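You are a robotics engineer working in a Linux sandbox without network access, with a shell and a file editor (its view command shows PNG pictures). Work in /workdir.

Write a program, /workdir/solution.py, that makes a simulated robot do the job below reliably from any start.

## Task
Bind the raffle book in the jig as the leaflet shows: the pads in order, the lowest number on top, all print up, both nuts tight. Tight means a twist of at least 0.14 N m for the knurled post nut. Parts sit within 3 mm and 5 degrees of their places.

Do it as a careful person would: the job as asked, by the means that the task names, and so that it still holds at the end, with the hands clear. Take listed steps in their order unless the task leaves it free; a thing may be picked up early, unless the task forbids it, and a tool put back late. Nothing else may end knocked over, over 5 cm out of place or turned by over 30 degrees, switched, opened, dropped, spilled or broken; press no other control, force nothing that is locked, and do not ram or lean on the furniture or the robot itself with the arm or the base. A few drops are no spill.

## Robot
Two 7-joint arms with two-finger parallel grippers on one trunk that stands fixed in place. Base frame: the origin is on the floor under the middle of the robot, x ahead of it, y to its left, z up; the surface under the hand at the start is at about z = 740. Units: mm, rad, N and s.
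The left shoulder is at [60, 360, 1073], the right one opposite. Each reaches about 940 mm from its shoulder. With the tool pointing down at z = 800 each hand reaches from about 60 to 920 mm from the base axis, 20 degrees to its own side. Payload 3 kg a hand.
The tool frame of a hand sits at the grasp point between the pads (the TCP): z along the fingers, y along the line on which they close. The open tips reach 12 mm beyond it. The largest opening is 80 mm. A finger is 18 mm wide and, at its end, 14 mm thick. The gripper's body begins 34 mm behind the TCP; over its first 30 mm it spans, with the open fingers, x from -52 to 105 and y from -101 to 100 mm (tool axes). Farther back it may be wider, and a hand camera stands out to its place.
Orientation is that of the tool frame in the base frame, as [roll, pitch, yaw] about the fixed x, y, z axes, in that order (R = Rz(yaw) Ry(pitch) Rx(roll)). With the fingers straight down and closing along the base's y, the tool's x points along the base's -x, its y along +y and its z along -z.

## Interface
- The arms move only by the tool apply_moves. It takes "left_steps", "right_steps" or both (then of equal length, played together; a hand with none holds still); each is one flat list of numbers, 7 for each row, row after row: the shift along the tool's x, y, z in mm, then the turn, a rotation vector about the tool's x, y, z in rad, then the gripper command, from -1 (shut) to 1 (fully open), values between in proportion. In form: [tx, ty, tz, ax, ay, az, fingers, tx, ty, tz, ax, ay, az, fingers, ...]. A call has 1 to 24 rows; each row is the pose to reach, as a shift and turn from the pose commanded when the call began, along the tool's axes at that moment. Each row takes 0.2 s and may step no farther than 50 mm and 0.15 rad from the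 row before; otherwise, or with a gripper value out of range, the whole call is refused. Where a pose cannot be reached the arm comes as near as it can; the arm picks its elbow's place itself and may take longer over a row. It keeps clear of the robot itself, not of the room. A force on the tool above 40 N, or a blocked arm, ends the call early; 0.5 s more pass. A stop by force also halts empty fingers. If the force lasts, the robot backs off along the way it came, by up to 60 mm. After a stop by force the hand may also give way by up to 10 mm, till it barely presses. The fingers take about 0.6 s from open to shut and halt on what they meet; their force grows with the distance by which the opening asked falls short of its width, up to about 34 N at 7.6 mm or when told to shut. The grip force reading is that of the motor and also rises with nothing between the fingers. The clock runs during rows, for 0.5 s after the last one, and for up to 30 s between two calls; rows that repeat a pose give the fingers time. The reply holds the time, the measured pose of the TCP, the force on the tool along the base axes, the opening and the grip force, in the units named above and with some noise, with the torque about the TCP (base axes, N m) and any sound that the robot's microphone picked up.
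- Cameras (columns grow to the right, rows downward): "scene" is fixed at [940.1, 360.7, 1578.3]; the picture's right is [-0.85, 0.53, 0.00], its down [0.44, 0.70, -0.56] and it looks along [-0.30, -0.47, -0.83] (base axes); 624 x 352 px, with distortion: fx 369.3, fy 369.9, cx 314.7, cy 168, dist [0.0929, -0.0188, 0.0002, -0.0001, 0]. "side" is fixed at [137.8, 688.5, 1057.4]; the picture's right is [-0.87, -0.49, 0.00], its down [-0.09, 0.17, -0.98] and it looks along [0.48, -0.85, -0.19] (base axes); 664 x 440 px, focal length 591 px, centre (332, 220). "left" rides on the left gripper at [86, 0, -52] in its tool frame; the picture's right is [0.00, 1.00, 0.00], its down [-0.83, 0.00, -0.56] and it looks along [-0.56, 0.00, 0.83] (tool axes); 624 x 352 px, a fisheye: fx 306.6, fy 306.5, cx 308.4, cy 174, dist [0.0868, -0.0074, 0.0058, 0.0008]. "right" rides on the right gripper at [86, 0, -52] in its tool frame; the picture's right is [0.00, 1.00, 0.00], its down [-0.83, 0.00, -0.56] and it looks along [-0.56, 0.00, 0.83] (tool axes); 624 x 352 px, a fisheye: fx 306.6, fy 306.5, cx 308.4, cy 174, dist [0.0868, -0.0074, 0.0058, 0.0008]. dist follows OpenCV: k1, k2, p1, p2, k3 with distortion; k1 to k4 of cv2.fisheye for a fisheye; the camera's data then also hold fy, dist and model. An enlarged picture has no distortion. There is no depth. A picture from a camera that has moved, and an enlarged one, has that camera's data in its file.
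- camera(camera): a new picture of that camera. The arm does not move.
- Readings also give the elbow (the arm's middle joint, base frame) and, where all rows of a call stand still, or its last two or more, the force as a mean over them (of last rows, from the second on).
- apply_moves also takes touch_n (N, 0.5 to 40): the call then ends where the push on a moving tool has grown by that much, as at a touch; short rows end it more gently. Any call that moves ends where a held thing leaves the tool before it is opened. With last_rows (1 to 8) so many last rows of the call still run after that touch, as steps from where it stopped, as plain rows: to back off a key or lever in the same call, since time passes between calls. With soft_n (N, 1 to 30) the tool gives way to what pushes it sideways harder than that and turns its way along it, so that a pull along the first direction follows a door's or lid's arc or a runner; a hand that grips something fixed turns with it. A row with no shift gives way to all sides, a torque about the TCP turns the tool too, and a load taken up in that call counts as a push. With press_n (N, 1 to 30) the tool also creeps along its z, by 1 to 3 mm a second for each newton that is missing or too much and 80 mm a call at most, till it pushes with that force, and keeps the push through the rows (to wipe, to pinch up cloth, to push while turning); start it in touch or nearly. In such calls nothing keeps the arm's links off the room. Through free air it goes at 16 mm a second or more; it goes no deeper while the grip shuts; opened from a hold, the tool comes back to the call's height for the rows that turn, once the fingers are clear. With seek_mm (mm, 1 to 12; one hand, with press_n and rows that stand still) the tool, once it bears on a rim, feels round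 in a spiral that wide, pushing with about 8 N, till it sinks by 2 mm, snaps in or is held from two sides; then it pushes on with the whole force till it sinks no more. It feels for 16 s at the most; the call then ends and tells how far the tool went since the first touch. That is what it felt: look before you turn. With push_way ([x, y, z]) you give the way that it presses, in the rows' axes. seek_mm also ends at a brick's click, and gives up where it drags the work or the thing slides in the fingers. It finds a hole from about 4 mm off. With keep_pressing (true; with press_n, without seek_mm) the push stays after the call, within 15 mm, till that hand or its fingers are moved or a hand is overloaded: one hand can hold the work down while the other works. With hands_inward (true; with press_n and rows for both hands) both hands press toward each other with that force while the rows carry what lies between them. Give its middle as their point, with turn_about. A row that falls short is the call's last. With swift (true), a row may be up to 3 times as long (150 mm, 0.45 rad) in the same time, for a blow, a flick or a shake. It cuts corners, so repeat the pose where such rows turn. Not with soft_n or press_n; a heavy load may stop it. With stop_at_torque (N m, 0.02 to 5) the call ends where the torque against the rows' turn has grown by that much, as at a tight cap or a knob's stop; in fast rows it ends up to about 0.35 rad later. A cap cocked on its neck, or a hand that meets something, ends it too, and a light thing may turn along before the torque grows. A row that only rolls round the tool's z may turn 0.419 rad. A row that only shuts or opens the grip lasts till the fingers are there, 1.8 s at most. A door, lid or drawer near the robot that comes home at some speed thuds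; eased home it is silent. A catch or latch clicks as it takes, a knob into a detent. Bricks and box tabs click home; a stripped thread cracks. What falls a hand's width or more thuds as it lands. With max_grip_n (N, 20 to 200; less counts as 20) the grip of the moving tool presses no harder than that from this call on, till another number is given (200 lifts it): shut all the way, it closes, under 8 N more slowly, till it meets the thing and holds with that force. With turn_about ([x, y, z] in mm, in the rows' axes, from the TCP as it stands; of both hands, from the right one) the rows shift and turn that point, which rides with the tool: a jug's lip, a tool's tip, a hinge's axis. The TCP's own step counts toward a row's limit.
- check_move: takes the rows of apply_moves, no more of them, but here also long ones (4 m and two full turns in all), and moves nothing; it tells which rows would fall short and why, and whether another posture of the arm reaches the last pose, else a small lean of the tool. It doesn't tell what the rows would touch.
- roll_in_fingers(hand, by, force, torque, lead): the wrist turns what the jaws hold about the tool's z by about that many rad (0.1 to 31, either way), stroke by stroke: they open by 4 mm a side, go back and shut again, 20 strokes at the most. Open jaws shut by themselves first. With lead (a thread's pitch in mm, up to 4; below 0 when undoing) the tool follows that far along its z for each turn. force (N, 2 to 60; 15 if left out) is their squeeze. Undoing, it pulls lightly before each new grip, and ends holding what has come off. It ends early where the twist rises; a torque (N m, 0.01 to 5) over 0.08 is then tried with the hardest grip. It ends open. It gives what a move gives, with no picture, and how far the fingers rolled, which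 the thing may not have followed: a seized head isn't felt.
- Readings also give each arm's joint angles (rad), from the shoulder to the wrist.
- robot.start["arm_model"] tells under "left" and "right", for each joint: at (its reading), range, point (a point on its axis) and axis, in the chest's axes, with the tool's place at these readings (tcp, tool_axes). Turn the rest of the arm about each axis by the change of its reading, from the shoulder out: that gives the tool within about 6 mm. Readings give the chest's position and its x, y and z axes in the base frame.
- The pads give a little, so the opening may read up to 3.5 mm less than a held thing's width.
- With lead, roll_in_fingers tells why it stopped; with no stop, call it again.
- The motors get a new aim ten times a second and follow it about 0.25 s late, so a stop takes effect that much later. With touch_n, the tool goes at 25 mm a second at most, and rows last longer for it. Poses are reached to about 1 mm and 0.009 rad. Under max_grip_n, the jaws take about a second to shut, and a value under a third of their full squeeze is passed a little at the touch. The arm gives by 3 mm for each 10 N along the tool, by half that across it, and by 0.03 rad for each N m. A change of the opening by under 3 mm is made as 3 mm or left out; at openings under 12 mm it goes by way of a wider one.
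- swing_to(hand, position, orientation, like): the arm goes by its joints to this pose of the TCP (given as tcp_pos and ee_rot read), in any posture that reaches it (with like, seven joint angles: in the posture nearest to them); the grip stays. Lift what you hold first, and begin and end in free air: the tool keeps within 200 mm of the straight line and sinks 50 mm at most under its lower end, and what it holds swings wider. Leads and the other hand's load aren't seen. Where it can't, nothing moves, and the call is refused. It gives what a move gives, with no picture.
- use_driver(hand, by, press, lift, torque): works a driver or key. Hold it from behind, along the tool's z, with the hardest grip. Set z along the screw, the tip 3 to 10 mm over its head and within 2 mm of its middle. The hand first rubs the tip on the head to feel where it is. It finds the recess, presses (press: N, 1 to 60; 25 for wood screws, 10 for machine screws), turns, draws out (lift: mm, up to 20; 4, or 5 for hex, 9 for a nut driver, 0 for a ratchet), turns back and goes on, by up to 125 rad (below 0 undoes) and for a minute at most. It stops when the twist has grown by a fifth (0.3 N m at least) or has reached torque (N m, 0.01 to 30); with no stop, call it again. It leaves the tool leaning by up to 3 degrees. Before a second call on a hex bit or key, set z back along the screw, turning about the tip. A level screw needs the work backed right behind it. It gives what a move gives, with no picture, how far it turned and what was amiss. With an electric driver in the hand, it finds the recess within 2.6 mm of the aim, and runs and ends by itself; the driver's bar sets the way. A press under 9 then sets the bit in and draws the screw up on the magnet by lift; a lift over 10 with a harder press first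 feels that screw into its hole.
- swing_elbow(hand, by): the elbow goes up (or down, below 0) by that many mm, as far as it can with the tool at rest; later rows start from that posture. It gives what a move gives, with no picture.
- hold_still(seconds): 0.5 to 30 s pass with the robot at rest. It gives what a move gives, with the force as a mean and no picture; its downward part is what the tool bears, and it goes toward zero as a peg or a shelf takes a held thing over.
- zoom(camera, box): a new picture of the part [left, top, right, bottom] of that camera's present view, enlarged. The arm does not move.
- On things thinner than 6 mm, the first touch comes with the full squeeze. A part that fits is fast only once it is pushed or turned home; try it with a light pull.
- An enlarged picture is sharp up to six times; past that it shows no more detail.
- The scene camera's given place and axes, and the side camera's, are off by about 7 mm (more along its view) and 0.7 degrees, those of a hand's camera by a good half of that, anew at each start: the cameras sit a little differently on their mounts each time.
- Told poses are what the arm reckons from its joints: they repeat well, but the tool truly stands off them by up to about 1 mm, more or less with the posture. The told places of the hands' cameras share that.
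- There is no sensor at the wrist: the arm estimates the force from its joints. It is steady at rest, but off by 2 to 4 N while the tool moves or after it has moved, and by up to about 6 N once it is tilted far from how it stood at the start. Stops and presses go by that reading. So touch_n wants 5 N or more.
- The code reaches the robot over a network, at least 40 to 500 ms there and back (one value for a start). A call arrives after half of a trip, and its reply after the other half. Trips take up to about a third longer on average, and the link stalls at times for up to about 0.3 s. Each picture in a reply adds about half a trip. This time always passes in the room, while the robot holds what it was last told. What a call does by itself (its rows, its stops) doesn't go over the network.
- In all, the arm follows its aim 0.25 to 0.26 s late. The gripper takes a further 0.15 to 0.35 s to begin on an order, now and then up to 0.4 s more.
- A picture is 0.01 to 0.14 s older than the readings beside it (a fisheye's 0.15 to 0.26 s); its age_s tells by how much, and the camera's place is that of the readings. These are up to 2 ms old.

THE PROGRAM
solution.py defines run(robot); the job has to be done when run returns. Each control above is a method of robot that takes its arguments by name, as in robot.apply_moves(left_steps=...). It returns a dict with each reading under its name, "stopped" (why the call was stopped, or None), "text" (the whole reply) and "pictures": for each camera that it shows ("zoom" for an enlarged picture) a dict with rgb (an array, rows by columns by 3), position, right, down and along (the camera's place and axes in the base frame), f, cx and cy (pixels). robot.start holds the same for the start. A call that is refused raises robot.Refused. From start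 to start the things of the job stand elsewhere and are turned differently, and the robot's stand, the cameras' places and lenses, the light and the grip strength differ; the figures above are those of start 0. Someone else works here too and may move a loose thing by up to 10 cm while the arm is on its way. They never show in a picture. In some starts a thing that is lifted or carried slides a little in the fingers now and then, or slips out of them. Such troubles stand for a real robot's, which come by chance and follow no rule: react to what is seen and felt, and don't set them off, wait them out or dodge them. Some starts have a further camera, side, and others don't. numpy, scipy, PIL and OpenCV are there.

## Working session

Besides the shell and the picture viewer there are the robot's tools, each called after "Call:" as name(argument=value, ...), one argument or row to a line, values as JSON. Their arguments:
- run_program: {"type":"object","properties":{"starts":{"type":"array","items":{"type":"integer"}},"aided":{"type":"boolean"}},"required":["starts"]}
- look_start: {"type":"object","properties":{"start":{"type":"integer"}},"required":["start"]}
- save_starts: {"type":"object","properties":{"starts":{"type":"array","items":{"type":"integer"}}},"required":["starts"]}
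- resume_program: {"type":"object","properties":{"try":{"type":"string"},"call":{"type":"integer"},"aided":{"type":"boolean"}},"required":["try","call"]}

Start 0 reads:
t: 0.0
left_tcp_pos: [587.9, 294.9, 1033.1]
left_ee_rot: [-3.141, 0.001, 3.142]
left_contact_force: [0.0, 0.0, 0.0]
left_ft_torque: [0.0, 0.0, 0.0]
left_width: 79.9
left_grasp_force: 0.1
left_joint angles: [0.084, -0.007, 0.038, 2.18, 0.0, 0.967, 0.122]
left_elbow: [139.7, 350.0, 1390.0]
right_tcp_pos: [592.1, -271.7, 1038.0]
right_ee_rot: [-3.141, 0.0, -3.141]
right_contact_force: [0.0, 0.0, 0.0]
right_ft_torque: [0.0, 0.0, 0.0]
right_width: 79.9
right_grasp_force: 0.0
right_joint angles: [0.093, 0.01, 0.073, 2.145, -0.002, 0.986, 0.166]
right_elbow: [144.0, -346.0, 1387.9]
chest position: [0.1, 0.0, 1073.2]
chest axes: [[1.0, -0.0004, 0.0], [0.0004, 1.0, 0.0], [0.0, 0.0, 1.0]]
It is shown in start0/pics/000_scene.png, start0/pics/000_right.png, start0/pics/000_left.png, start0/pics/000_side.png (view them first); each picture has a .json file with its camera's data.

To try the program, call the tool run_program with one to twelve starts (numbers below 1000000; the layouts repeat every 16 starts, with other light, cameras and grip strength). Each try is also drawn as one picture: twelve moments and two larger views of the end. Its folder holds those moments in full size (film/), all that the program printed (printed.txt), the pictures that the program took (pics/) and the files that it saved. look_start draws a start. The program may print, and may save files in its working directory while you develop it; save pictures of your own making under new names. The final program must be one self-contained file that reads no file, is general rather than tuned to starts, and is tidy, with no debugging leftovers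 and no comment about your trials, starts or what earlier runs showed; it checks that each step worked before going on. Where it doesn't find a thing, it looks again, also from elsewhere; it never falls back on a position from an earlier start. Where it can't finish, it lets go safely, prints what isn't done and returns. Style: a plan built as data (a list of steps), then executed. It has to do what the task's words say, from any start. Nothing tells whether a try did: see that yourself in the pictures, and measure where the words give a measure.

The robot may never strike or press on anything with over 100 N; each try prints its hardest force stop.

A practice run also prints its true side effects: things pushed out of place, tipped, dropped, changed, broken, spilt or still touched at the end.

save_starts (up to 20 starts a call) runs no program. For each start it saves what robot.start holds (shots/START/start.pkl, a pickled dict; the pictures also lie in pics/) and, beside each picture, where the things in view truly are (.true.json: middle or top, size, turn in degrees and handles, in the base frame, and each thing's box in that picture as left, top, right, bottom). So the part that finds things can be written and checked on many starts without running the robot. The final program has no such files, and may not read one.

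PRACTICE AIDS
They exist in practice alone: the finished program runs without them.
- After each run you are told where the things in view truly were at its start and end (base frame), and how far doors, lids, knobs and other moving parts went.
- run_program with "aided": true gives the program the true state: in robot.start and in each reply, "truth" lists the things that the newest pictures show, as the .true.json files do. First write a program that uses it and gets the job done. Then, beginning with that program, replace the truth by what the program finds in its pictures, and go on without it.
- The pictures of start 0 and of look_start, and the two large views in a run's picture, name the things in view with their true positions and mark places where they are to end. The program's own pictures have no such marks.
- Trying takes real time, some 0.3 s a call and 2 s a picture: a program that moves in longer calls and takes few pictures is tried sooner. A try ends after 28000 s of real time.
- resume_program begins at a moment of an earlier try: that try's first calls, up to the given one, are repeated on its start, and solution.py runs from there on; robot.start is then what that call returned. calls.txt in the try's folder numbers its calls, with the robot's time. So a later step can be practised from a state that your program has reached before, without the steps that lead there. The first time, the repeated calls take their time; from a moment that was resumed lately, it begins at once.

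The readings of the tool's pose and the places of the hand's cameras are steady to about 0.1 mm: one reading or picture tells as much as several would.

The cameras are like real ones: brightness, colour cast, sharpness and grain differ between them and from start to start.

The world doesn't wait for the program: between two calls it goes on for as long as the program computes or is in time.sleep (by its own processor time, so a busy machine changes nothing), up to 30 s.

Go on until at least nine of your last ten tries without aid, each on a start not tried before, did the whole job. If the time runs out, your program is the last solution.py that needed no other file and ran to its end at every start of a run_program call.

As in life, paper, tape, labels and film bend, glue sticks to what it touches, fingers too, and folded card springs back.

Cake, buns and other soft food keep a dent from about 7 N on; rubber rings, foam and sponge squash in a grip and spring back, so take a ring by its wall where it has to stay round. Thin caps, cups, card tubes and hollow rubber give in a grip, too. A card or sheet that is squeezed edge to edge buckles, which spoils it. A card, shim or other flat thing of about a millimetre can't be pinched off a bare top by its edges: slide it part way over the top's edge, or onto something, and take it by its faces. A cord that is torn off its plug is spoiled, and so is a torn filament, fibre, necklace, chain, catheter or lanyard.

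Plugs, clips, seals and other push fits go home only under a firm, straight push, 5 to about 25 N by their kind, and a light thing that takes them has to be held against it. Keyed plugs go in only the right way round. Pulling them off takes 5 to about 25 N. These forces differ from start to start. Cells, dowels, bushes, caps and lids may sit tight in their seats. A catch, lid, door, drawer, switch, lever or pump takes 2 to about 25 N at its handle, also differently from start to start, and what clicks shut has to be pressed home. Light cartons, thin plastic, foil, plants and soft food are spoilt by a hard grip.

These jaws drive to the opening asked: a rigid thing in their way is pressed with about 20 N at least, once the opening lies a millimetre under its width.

```bash
cd /workdir; ls -laR . | head -50; cat start0/pics/*.json; nproc; free -g; python3 -V
```

```text
.:
total 16
drwxr-xr-x  4 agent agent 4096 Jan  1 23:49 .
drwxr-xr-x 22 root  root  4096 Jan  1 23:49 ..
drwxr-xr-x  2 agent agent 4096 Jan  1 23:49 pics
drwxr-xr-x  3 agent agent 4096 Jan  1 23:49 start0

./pics:
total 8
drwxr-xr-x 2 agent agent 4096 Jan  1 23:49 .
drwxr-xr-x 4 agent agent 4096 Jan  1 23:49 ..

./start0:
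total 12
drwxr-xr-x 3 agent agent 4096 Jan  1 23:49 .
drwxr-xr-x 4 agent agent 4096 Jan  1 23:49 ..
drwxr-xr-x 2 agent agent 4096 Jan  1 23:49 pics

./start0/pics:
total 1484
drwxr-xr-x 2 agent agent   4096 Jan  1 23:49 .
drwxr-xr-x 3 agent agent   4096 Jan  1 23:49 ..
-rw-r--r-- 1 agent agent    269 Jan  1  1970 000_left.json
-rw-r--r-- 1 agent agent 307336 Jan  1  1970 000_left.png
-rw-r--r-- 1 agent agent    270 Jan  1  1970 000_right.json
-rw-r--r-- 1 agent agent 339487 Jan  1  1970 000_right.png
-rw-r--r-- 1 agent agent    274 Jan  1  1970 000_scene.json
-rw-r--r-- 1 agent agent 370127 Jan  1  1970 000_scene.png
-rw-r--r-- 1 agent agent    196 Jan  1  1970 000_side.json
-rw-r--r-- 1 agent agent 470699 Jan  1  1970 000_side.png
{"position": [500.0, 294.4, 1086.3], "right": [0.0012, 1.0, -0.0001], "down": [0.8272, -0.0009, 0.562], "along": [0.562, -0.0009, -0.8272], "f": 306.6, "cx": 308.4, "cy": 174.0, "fy": 306.5, "dist": [0.0868, -0.0074, 0.0058, 0.0008], "model": "fisheye", "age_s": 0.208}{"position": [505.1, -271.0, 1090.3], "right": [0.0012, 1.0, -0.0005], "down": [0.8278, -0.0008, 0.561], "along": [0.561, -0.0011, -0.8278], "f": 306.6, "cx": 308.4, "cy": 174.0, "fy": 306.5, "dist": [0.0868, -0.0074, 0.0058, 0.0008], "model": "fisheye", "age_s": 0.225}{"position": [940.1, 360.7, 1578.3], "right": [-0.846, 0.5332, 0.0], "down": [0.4416, 0.7007, -0.5604], "along": [-0.2988, -0.4741, -0.8282], "f": 369.3, "cx": 314.7, "cy": 168.0, "fy": 369.9, "dist": [0.0929, -0.0188, 0.0002, -0.0001, 0], "model": "radial", "age_s": 0.056}{"position": [137.8, 688.5, 1057.4], "right": [-0.8703, -0.4924, 0.0], "down": [-0.0934, 0.1651, -0.9819], "along": [0.4835, -0.8546, -0.1896], "f": 591.3, "cx": 332.0, "cy": 220.0, "age_s": 0.07}2
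               total        used        free      shared  buff/cache   available
Mem:               3           0           3           0           0           3
Swap:              0           0           0
Python 3.13.15
```

View /workdir/start0/pics/000_scene.png

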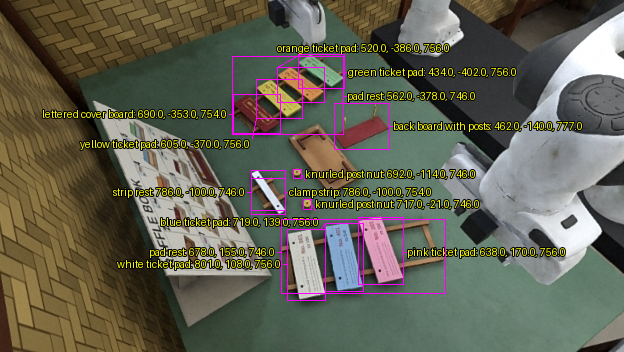

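View /workdir/start0/pics/000_right.png

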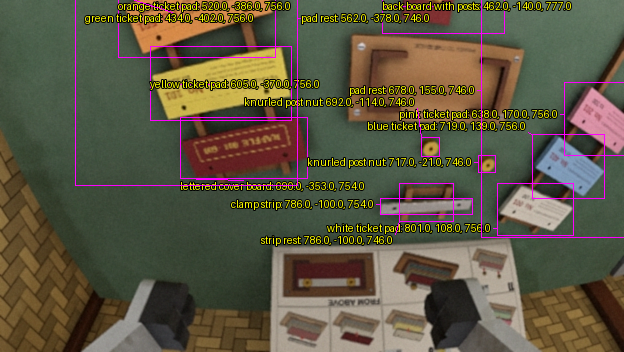

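View /workdir/start0/pics/000_left.png

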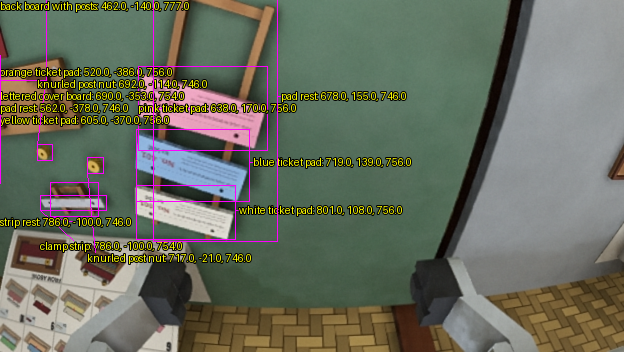

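View /workdir/start0/pics/000_side.png

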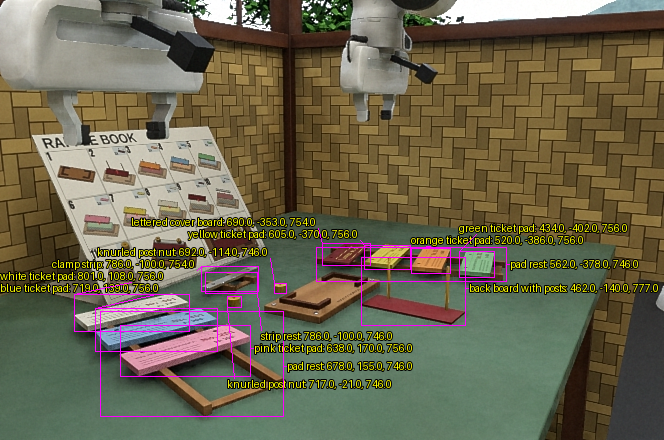

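Call:
save_starts(
  starts=[0,1,2,3,4,5,6,7,8,9,10,11,12,13,14,15],
)

```text
shots/0: start.pkl, pics/000_scene.true.json, pics/000_right.true.json, pics/000_left.true.json, pics/000_side.true.json
shots/1: start.pkl, pics/000_scene.true.json, pics/000_right.true.json, pics/000_left.true.json, pics/000_side.true.json
shots/2: start.pkl, pics/000_scene.true.json, pics/000_right.true.json, pics/000_left.true.json, pics/000_side.true.json
shots/3: start.pkl, pics/000_scene.true.json, pics/000_right.true.json, pics/000_left.true.json, pics/000_side.true.json
shots/4: start.pkl, pics/000_scene.true.json, pics/000_right.true.json, pics/000_left.true.json, pics/000_side.true.json
shots/5: start.pkl, pics/000_scene.true.json, pics/000_right.true.json, pics/000_left.true.json, pics/000_side.true.json
shots/6: start.pkl, pics/000_scene.true.json, pics/000_right.true.json, pics/000_left.true.json, pics/000_side.true.json
shots/7: start.pkl, pics/000_scene.true.json, pics/000_right.true.json, pics/000_left.true.json, pics/000_side.true.json
shots/8: start.pkl, pics/000_scene.true.json, pics/000_right.true.json, pics/000_left.true.json, pics/000_side.true.json
shots/9: start.pkl, pics/000_scene.true.json, pics/000_right.true.json, pics/000_left.true.json, pics/000_side.true.json
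shots/10: start.pkl, pics/000_scene.true.json, pics/000_right.true.json, pics/000_left.true.json, pics/000_side.true.json
shots/11: start.pkl, pics/000_scene.true.json, pics/000_right.true.json, pics/000_left.true.json, pics/000_side.true.json
shots/12: start.pkl, pics/000_scene.true.json, pics/000_right.true.json, pics/000_left.true.json, pics/000_side.true.json
shots/13: start.pkl, pics/000_scene.true.json, pics/000_right.true.json, pics/000_left.true.json, pics/000_side.true.json
shots/14: start.pkl, pics/000_scene.true.json, pics/000_right.true.json, pics/000_left.true.json, pics/000_side.true.json
shots/15: start.pkl, pics/000_scene.true.json, pics/000_right.true.json, pics/000_left.true.json, pics/000_side.true.json
```

```bash
cd /workdir; ls shots/0 shots/0/pics; cat shots/0/pics/000_scene.true.json; python3 -c "
import pickle
d=pickle.load(open('shots/0/start.pkl','rb'))
for k,v in d.items():
    if k=='pictures':
        for c,p in v.items(): print(c,{a:(b if a!='rgb' else b.shape) for a,b in p.items()})
    else: print(k,':',v)
"; pip list 2>/dev/null
```

```text
shots/0:
pics
start.pkl

shots/0/pics:
000_left.json
000_left.png
000_left.true.json
000_right.json
000_right.png
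000_right.true.json
000_scene.json
000_scene.png
000_scene.true.json
000_side.json
000_side.png
000_side.true.json
{"time_s": 0.0, "things": [{"name": "back board with posts", "centre": [462.0, -140.0, 777.0], "size": [152.0, 56.0, 74.0], "yaw": 177.0, "tilt": 0, "foot_top_z": [740.0, 814.0], "box": [334, 103, 389, 149]}, {"name": "orange ticket pad", "centre": [520.0, -386.0, 756.0], "size": [150.0, 55.0, 8.0], "yaw": -78.0, "tilt": 0, "foot_top_z": [752.0, 760.0], "box": [277, 67, 324, 102]}, {"name": "blue ticket pad", "centre": [719.0, 139.0, 756.0], "size": [150.0, 55.0, 8.0], "yaw": -113.0, "tilt": 0, "foot_top_z": [752.0, 760.0], "box": [325, 223, 363, 291]}, {"name": "green ticket pad", "centre": [434.0, -402.0, 756.0], "size": [150.0, 55.0, 8.0], "yaw": -78.0, "tilt": 0, "foot_top_z": [752.0, 760.0], "box": [298, 54, 344, 88]}, {"name": "pink ticket pad", "centre": [638.0, 170.0, 756.0], "size": [150.0, 55.0, 8.0], "yaw": -109.0, "tilt": 0, "foot_top_z": [752.0, 760.0], "box": [358, 217, 403, 284]}, {"name": "yellow ticket pad", "centre": [605.0, -370.0, 756.0], "size": [150.0, 55.0, 8.0], "yaw": -81.0, "tilt": 0, "foot_top_z": [752.0, 760.0], "box": [256, 79, 302, 118]}, {"name": "white ticket pad", "centre": [801.0, 108.0, 756.0], "size": [150.0, 55.0, 8.0], "yaw": -110.0, "tilt": 0, "foot_top_z": [752.0, 760.0], "box": [287, 229, 325, 300]}, {"name": "lettered cover board", "centre": [690.0, -353.0, 754.0], "size": [152.0, 56.0, 4.0], "yaw": -79.0, "tilt": 0, "foot_top_z": [752.0, 756.0], "box": [233, 94, 280, 133]}, {"name": "clamp strip", "centre": [786.0, -100.0, 754.0], "size": [140.0, 18.0, 5.0], "yaw": -88.0, "tilt": 0, "foot_top_z": [752.0, 757.0], "box": [251, 170, 285, 214]}, {"name": "knurled post nut", "centre": [692.0, -114.0, 746.0], "size": [21.0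, 21.0, 12.0], "yaw": 129.0, "tilt": 0, "foot_top_z": [740.0, 752.0], "box": [293, 169, 301, 178]}, {"name": "knurled post nut", "centre": [717.0, -21.0, 746.0], "size": [21.0, 21.0, 12.0], "yaw": 77.0, "tilt": 0, "foot_top_z": [740.0, 752.0], "box": [303, 199, 311, 209]}, {"name": "pad rest", "centre": [562.0, -378.0, 746.0], "size": [100.0, 360.0, 12.0], "yaw": -79.0, "tilt": 0, "foot_top_z": [740.0, 752.0], "box": [232, 56, 343, 134]}, {"name": "pad rest", "centre": [678.0, 155.0, 746.0], "size": [100.0, 360.0, 12.0], "yaw": -111.0, "tilt": 0, "foot_top_z": [740.0, 752.0], "box": [281, 219, 445, 293]}, {"name": "strip rest", "centre": [786.0, -100.0, 746.0], "size": [70.0, 60.0, 12.0], "yaw": -88.0, "tilt": 0, "foot_top_z": [740.0, 752.0], "box": [251, 178, 285, 210]}]}stopped : None
text : t: 0.0
left_tcp_pos: [587.9, 294.9, 1033.1]
left_ee_rot: [-3.141, 0.001, 3.142]
left_contact_force: [0.0, 0.0, 0.0]
left_ft_torque: [0.0, 0.0, 0.0]
left_width: 79.9
left_grasp_force: 0.1
left_joint angles: [0.084, -0.007, 0.038, 2.18, 0.0, 0.967, 0.122]
left_elbow: [139.7, 350.0, 1390.0]
right_tcp_pos: [592.1, -271.7, 1038.0]
right_ee_rot: [-3.141, 0.0, -3.141]
right_contact_force: [0.0, 0.0, 0.0]
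right_ft_torque: [0.0, 0.0, 0.0]
right_width: 79.9
right_grasp_force: 0.0
right_joint angles: [0.093, 0.01, 0.073, 2.145, -0.002, 0.986, 0.166]
right_elbow: [144.0, -346.0, 1387.9]
chest position: [0.1, 0.0, 1073.2]
chest axes: [[1.0, -0.0004, 0.0], [0.0004, 1.0, 0.0], [0.0, 0.0, 1.0]]
t : 0.0
left_tcp_pos : [587.9, 294.9, 1033.1]
left_ee_rot : [-3.141, 0.001, 3.142]
left_contact_force : [0.0, 0.0, 0.0]
left_ft_torque : [0.0, 0.0, 0.0]
left_width : 79.9
left_grasp_force : 0.1
left_joint angles : [0.084, -0.007, 0.038, 2.18, 0.0, 0.967, 0.122]
left_elbow : [139.7, 350.0, 1390.0]
right_tcp_pos : [592.1, -271.7, 1038.0]
right_ee_rot : [-3.141, 0.0, -3.141]
right_contact_force : [0.0, 0.0, 0.0]
right_ft_torque : [0.0, 0.0, 0.0]
right_width : 79.9
right_grasp_force : 0.0
right_joint angles : [0.093, 0.01, 0.073, 2.145, -0.002, 0.986, 0.166]
right_elbow : [144.0, -346.0, 1387.9]
chest position : [0.1, 0.0, 1073.2]
chest axes : [[1.0, -0.0004, 0.0], [0.0004, 1.0, 0.0], [0.0, 0.0, 1.0]]
scene {'position': array([ 940.1,  360.7, 1578.3]), 'right': array([-0.846 ,  0.5332,  0.    ]), 'down': array([ 0.4416,  0.7007, -0.5604]), 'along': array([-0.2988, -0.4741, -0.8282]), 'f': 369.3, 'cx': 314.7, 'cy': 168.0, 'fy': 369.9, 'dist': array([ 0.0929, -0.0188,  0.0002, -0.0001,  0.    ]), 'model': 'radial', 'age_s': 0.056, 'rgb': (352, 624, 3)}
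right {'position': array([ 505.1, -271. , 1090.3]), 'right': array([ 1.2e-03,  1.0e+00, -5.0e-04]), 'down': array([ 8.278e-01, -8.000e-04,  5.610e-01]), 'along': array([ 0.561 , -0.0011, -0.8278]), 'f': 306.6, 'cx': 308.4, 'cy': 174.0, 'fy': 306.5, 'dist': array([ 0.0868, -0.0074,  0.0058,  0.0008]), 'model': 'fisheye', 'age_s': 0.225, 'rgb': (352, 624, 3)}
left {'position': array([ 500. ,  294.4, 1086.3]), 'right': array([ 1.2e-03,  1.0e+00, -1.0e-04]), 'down': array([ 0.8272, -0.0009,  0.562 ]), 'along': array([ 0.562 , -0.0009, -0.8272]), 'f': 306.6, 'cx': 308.4, 'cy': 174.0, 'fy': 306.5, 'dist': array([ 0.0868, -0.0074,  0.0058,  0.0008]), 'model': 'fisheye', 'age_s': 0.208, 'rgb': (352, 624, 3)}
side {'position': array([ 137.8,  688.5, 1057.4]), 'right': array([-0.8703, -0.4924,  0.    ]), 'down': array([-0.0934,  0.1651, -0.9819]), 'along': array([ 0.4835, -0.8546, -0.1896]), 'f': 591.3, 'cx': 332.0, 'cy': 220.0, 'age_s': 0.07, 'rgb': (440, 664, 3)}
arm_model : {'left': {'at': [0.08308, -0.00698, 0.03927, 2.17992, 0.00035, 0.96744, 0.12182], 'range': [[-2.86234, 2.86234], [-1.72788, 1.72788], [-2.86234, 2.86234], [0.10472, 3.03687], [-2.86234, 2.86234], [-0.57596, 3.12414], [-3.64774, 2.07694]], 'point': [[60.0, 360.0, 0.0], [60.0, 360.0, 0.0], [57.8, 360.2, 316.0], [139.7, 350.1, 316.6], [500.2, 305.9, 167.1], [500.2, 305.9, 167.1], [587.6, 295.1, 60.2]], 'axis': [[0.0, 0.0, -1.0], [0.083, 0.9966, 0.0], [0.007, -0.0006, -1.0], [0.122, 0.9925, 0.0003], [-0.818, 0.1004, 0.5664], [0.1218, 0.9926, 0.0], [-0.0012, 0.0001, 1.0]], 'slides': [False, False, False, False, False, False, False], 'tcp': [587.7, 295.1, -39.8], 'tool_axes': [[-1.0, 0.0002, -0.0012], [0.0002, 1.0, -0.0001], [0.0012, -0.0001, -1.0]]}, 'right': {'at': [0.09215, 0.00995, 0.07313, 2.14571, -0.00087,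 0.98594, 0.16633], 'range': [[-2.86234, 2.86234], [-1.72788, 1.72788], [-2.86234, 2.86234], [0.10472, 3.03687], [-2.86234, 2.86234], [-0.57596, 3.12414], [-3.64774, 2.07694]], 'point': [[60.0, -360.0, 0.0], [60.0, -360.0, 0.0], [63.1, -359.7, 316.0], [144.5, -346.1, 315.2], [505.2, -285.8, 172.0], [505.2, -285.8, 172.0], [592.0, -271.3, 65.0]], 'axis': [[0.0, 0.0, 1.0], [-0.0921, 0.9958, 0.0], [0.0099, 0.0009, 1.0], [-0.1646, 0.9864, 0.0007], [0.8224, 0.1376, -0.552], [-0.1651, 0.9863, -0.0001], [0.0002, 0.0, -1.0]], 'slides': [False, False, False, False, False, False, False], 'tcp': [592.1, -271.3, -35.0], 'tool_axes': [[-1.0, 0.0004, -0.0002], [0.0004, 1.0, 0.0], [0.0002, 0.0, -1.0]]}}
```

```bash
cd /workdir; mkdir -p v; python3 -c "
import pickle,numpy as np,cv2
for k in range(4):
    ims=[]
    for s in range(4*k,4*k+4):
        d=pickle.load(open(f'shots/{s}/start.pkl','rb'))
        P=d['pictures']
        print(s,list(P),d['left_tcp_pos'],d['right_tcp_pos'],P['scene']['position'],d['chest position'])
        row=np.hstack([P[c]['rgb'] for c in ('scene','right','left')])
        ims.append(row)
    cv2.imwrite(f'v/m{k}.png',np.vstack(ims)[:,:,::-1])
"
```

```text
0 ['scene', 'right', 'left', 'side'] [587.9, 294.9, 1033.1] [592.1, -271.7, 1038.0] [ 940.1  360.7 1578.3] [0.1, 0.0, 1073.2]
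1 ['scene', 'right', 'left', 'side'] [574.2, 244.3, 1021.6] [646.0, -217.6, 998.3] [ 233.8  -73.2 2149.1] [0.1, 0.0, 1073.2]
2 ['scene', 'right', 'left', 'side'] [564.8, 325.5, 994.8] [599.6, -168.3, 1050.9] [ 441.4 -110.1 1841.6] [0.1, 0.0, 1072.9]
3 ['scene', 'right', 'left', 'side'] [556.5, 283.4, 997.6] [536.7, -146.3, 1021.1] [ 291.3  -61.4 2169.7] [0.0, -0.0, 1073.0]
4 ['scene', 'right', 'left', 'side'] [489.5, 206.5, 1007.3] [579.4, -192.9, 991.9] [ 514.3  156.1 1770.7] [0.0, 0.1, 1072.9]
5 ['scene', 'right', 'left', 'side'] [443.8, 264.9, 1019.1] [478.8, -187.0, 1012.7] [ 463.  -205.1 1748.9] [-0.1, 0.1, 1073.1]
6 ['scene', 'right', 'left', 'side'] [594.2, 304.1, 1006.0] [570.9, -307.3, 1046.4] [ 441.5  130.9 1759.4] [0.0, 0.1, 1072.9]
7 ['scene', 'right', 'left', 'side'] [576.8, 168.3, 1032.7] [560.6, -323.0, 1033.0] [ 313.8  -41.3 1781.6] [0.1, 0.2, 1073.1]
8 ['scene', 'right', 'left', 'side'] [551.5, 281.8, 1038.8] [510.6, -106.0, 1057.4] [ 446.8   87.  1810.2] [0.1, 0.1, 1073.2]
9 ['scene', 'right', 'left', 'side'] [604.3, 228.8, 1021.8] [582.4, -226.2, 1017.2] [ 673.4 -213.4 2136.5] [-0.1, 0.0, 1073.2]
10 ['scene', 'right', 'left', 'side'] [447.0, 349.3, 1034.0] [563.4, -135.4, 1023.2] [ 975.7  463.5 1572.2] [-0.1, -0.1, 1073.1]
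11 ['scene', 'right', 'left', 'side'] [564.9, 276.7, 986.9] [406.1, -598.0, 1060.5] [ 340.7 -288.7 1845.6] [-0.0, -0.0, 1073.0]
12 ['scene', 'right', 'left', 'side'] [544.4, 438.3, 1084.9] [666.4, -108.4, 1036.8] [ 659.8  155.9 1786.3] [-0.1, -0.1, 1073.0]
13 ['scene', 'right', 'left', 'side'] [614.9, 298.7, 1086.8] [560.0, -150.6, 1018.4] [ 461.5  -63.6 1801.1] [-0.1, 0.1, 1073.0]
14 ['scene', 'right', 'left', 'side'] [616.4, 253.9, 1046.6] [581.4, -187.4, 1074.2] [ 709.2  -55.4 2180.7] [-0.0, -0.1, 1072.9]
15 ['scene', 'right', 'left', 'side'] [601.5, 227.7, 1009.2] [493.9, -204.2, 1015.8] [ 441.8 -181.4 1850. ] [0.2, 0.1, 1073.0]
```

View /workdir/v/m0.png

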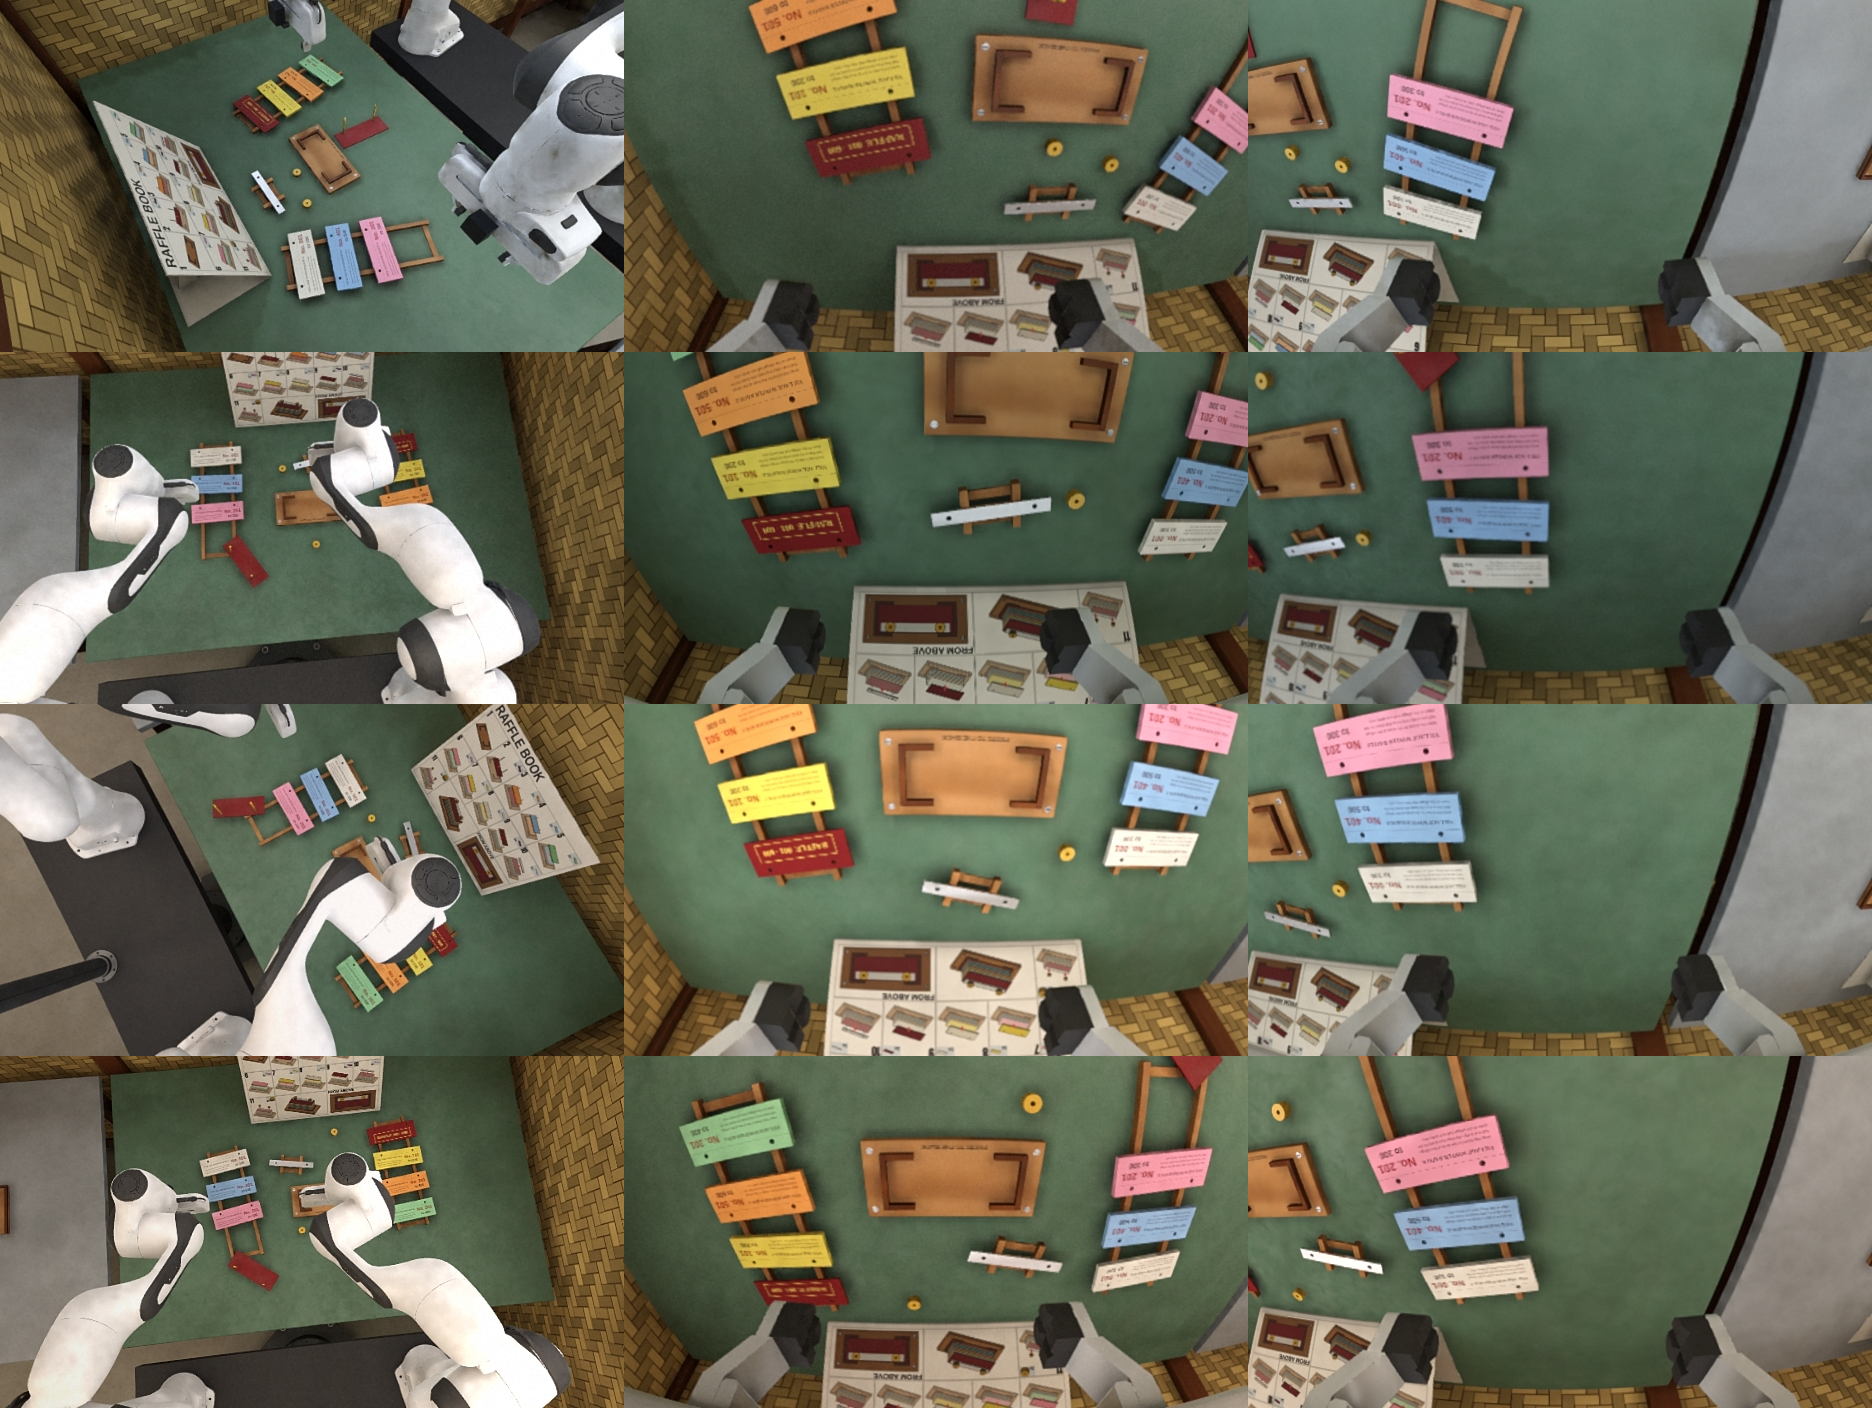

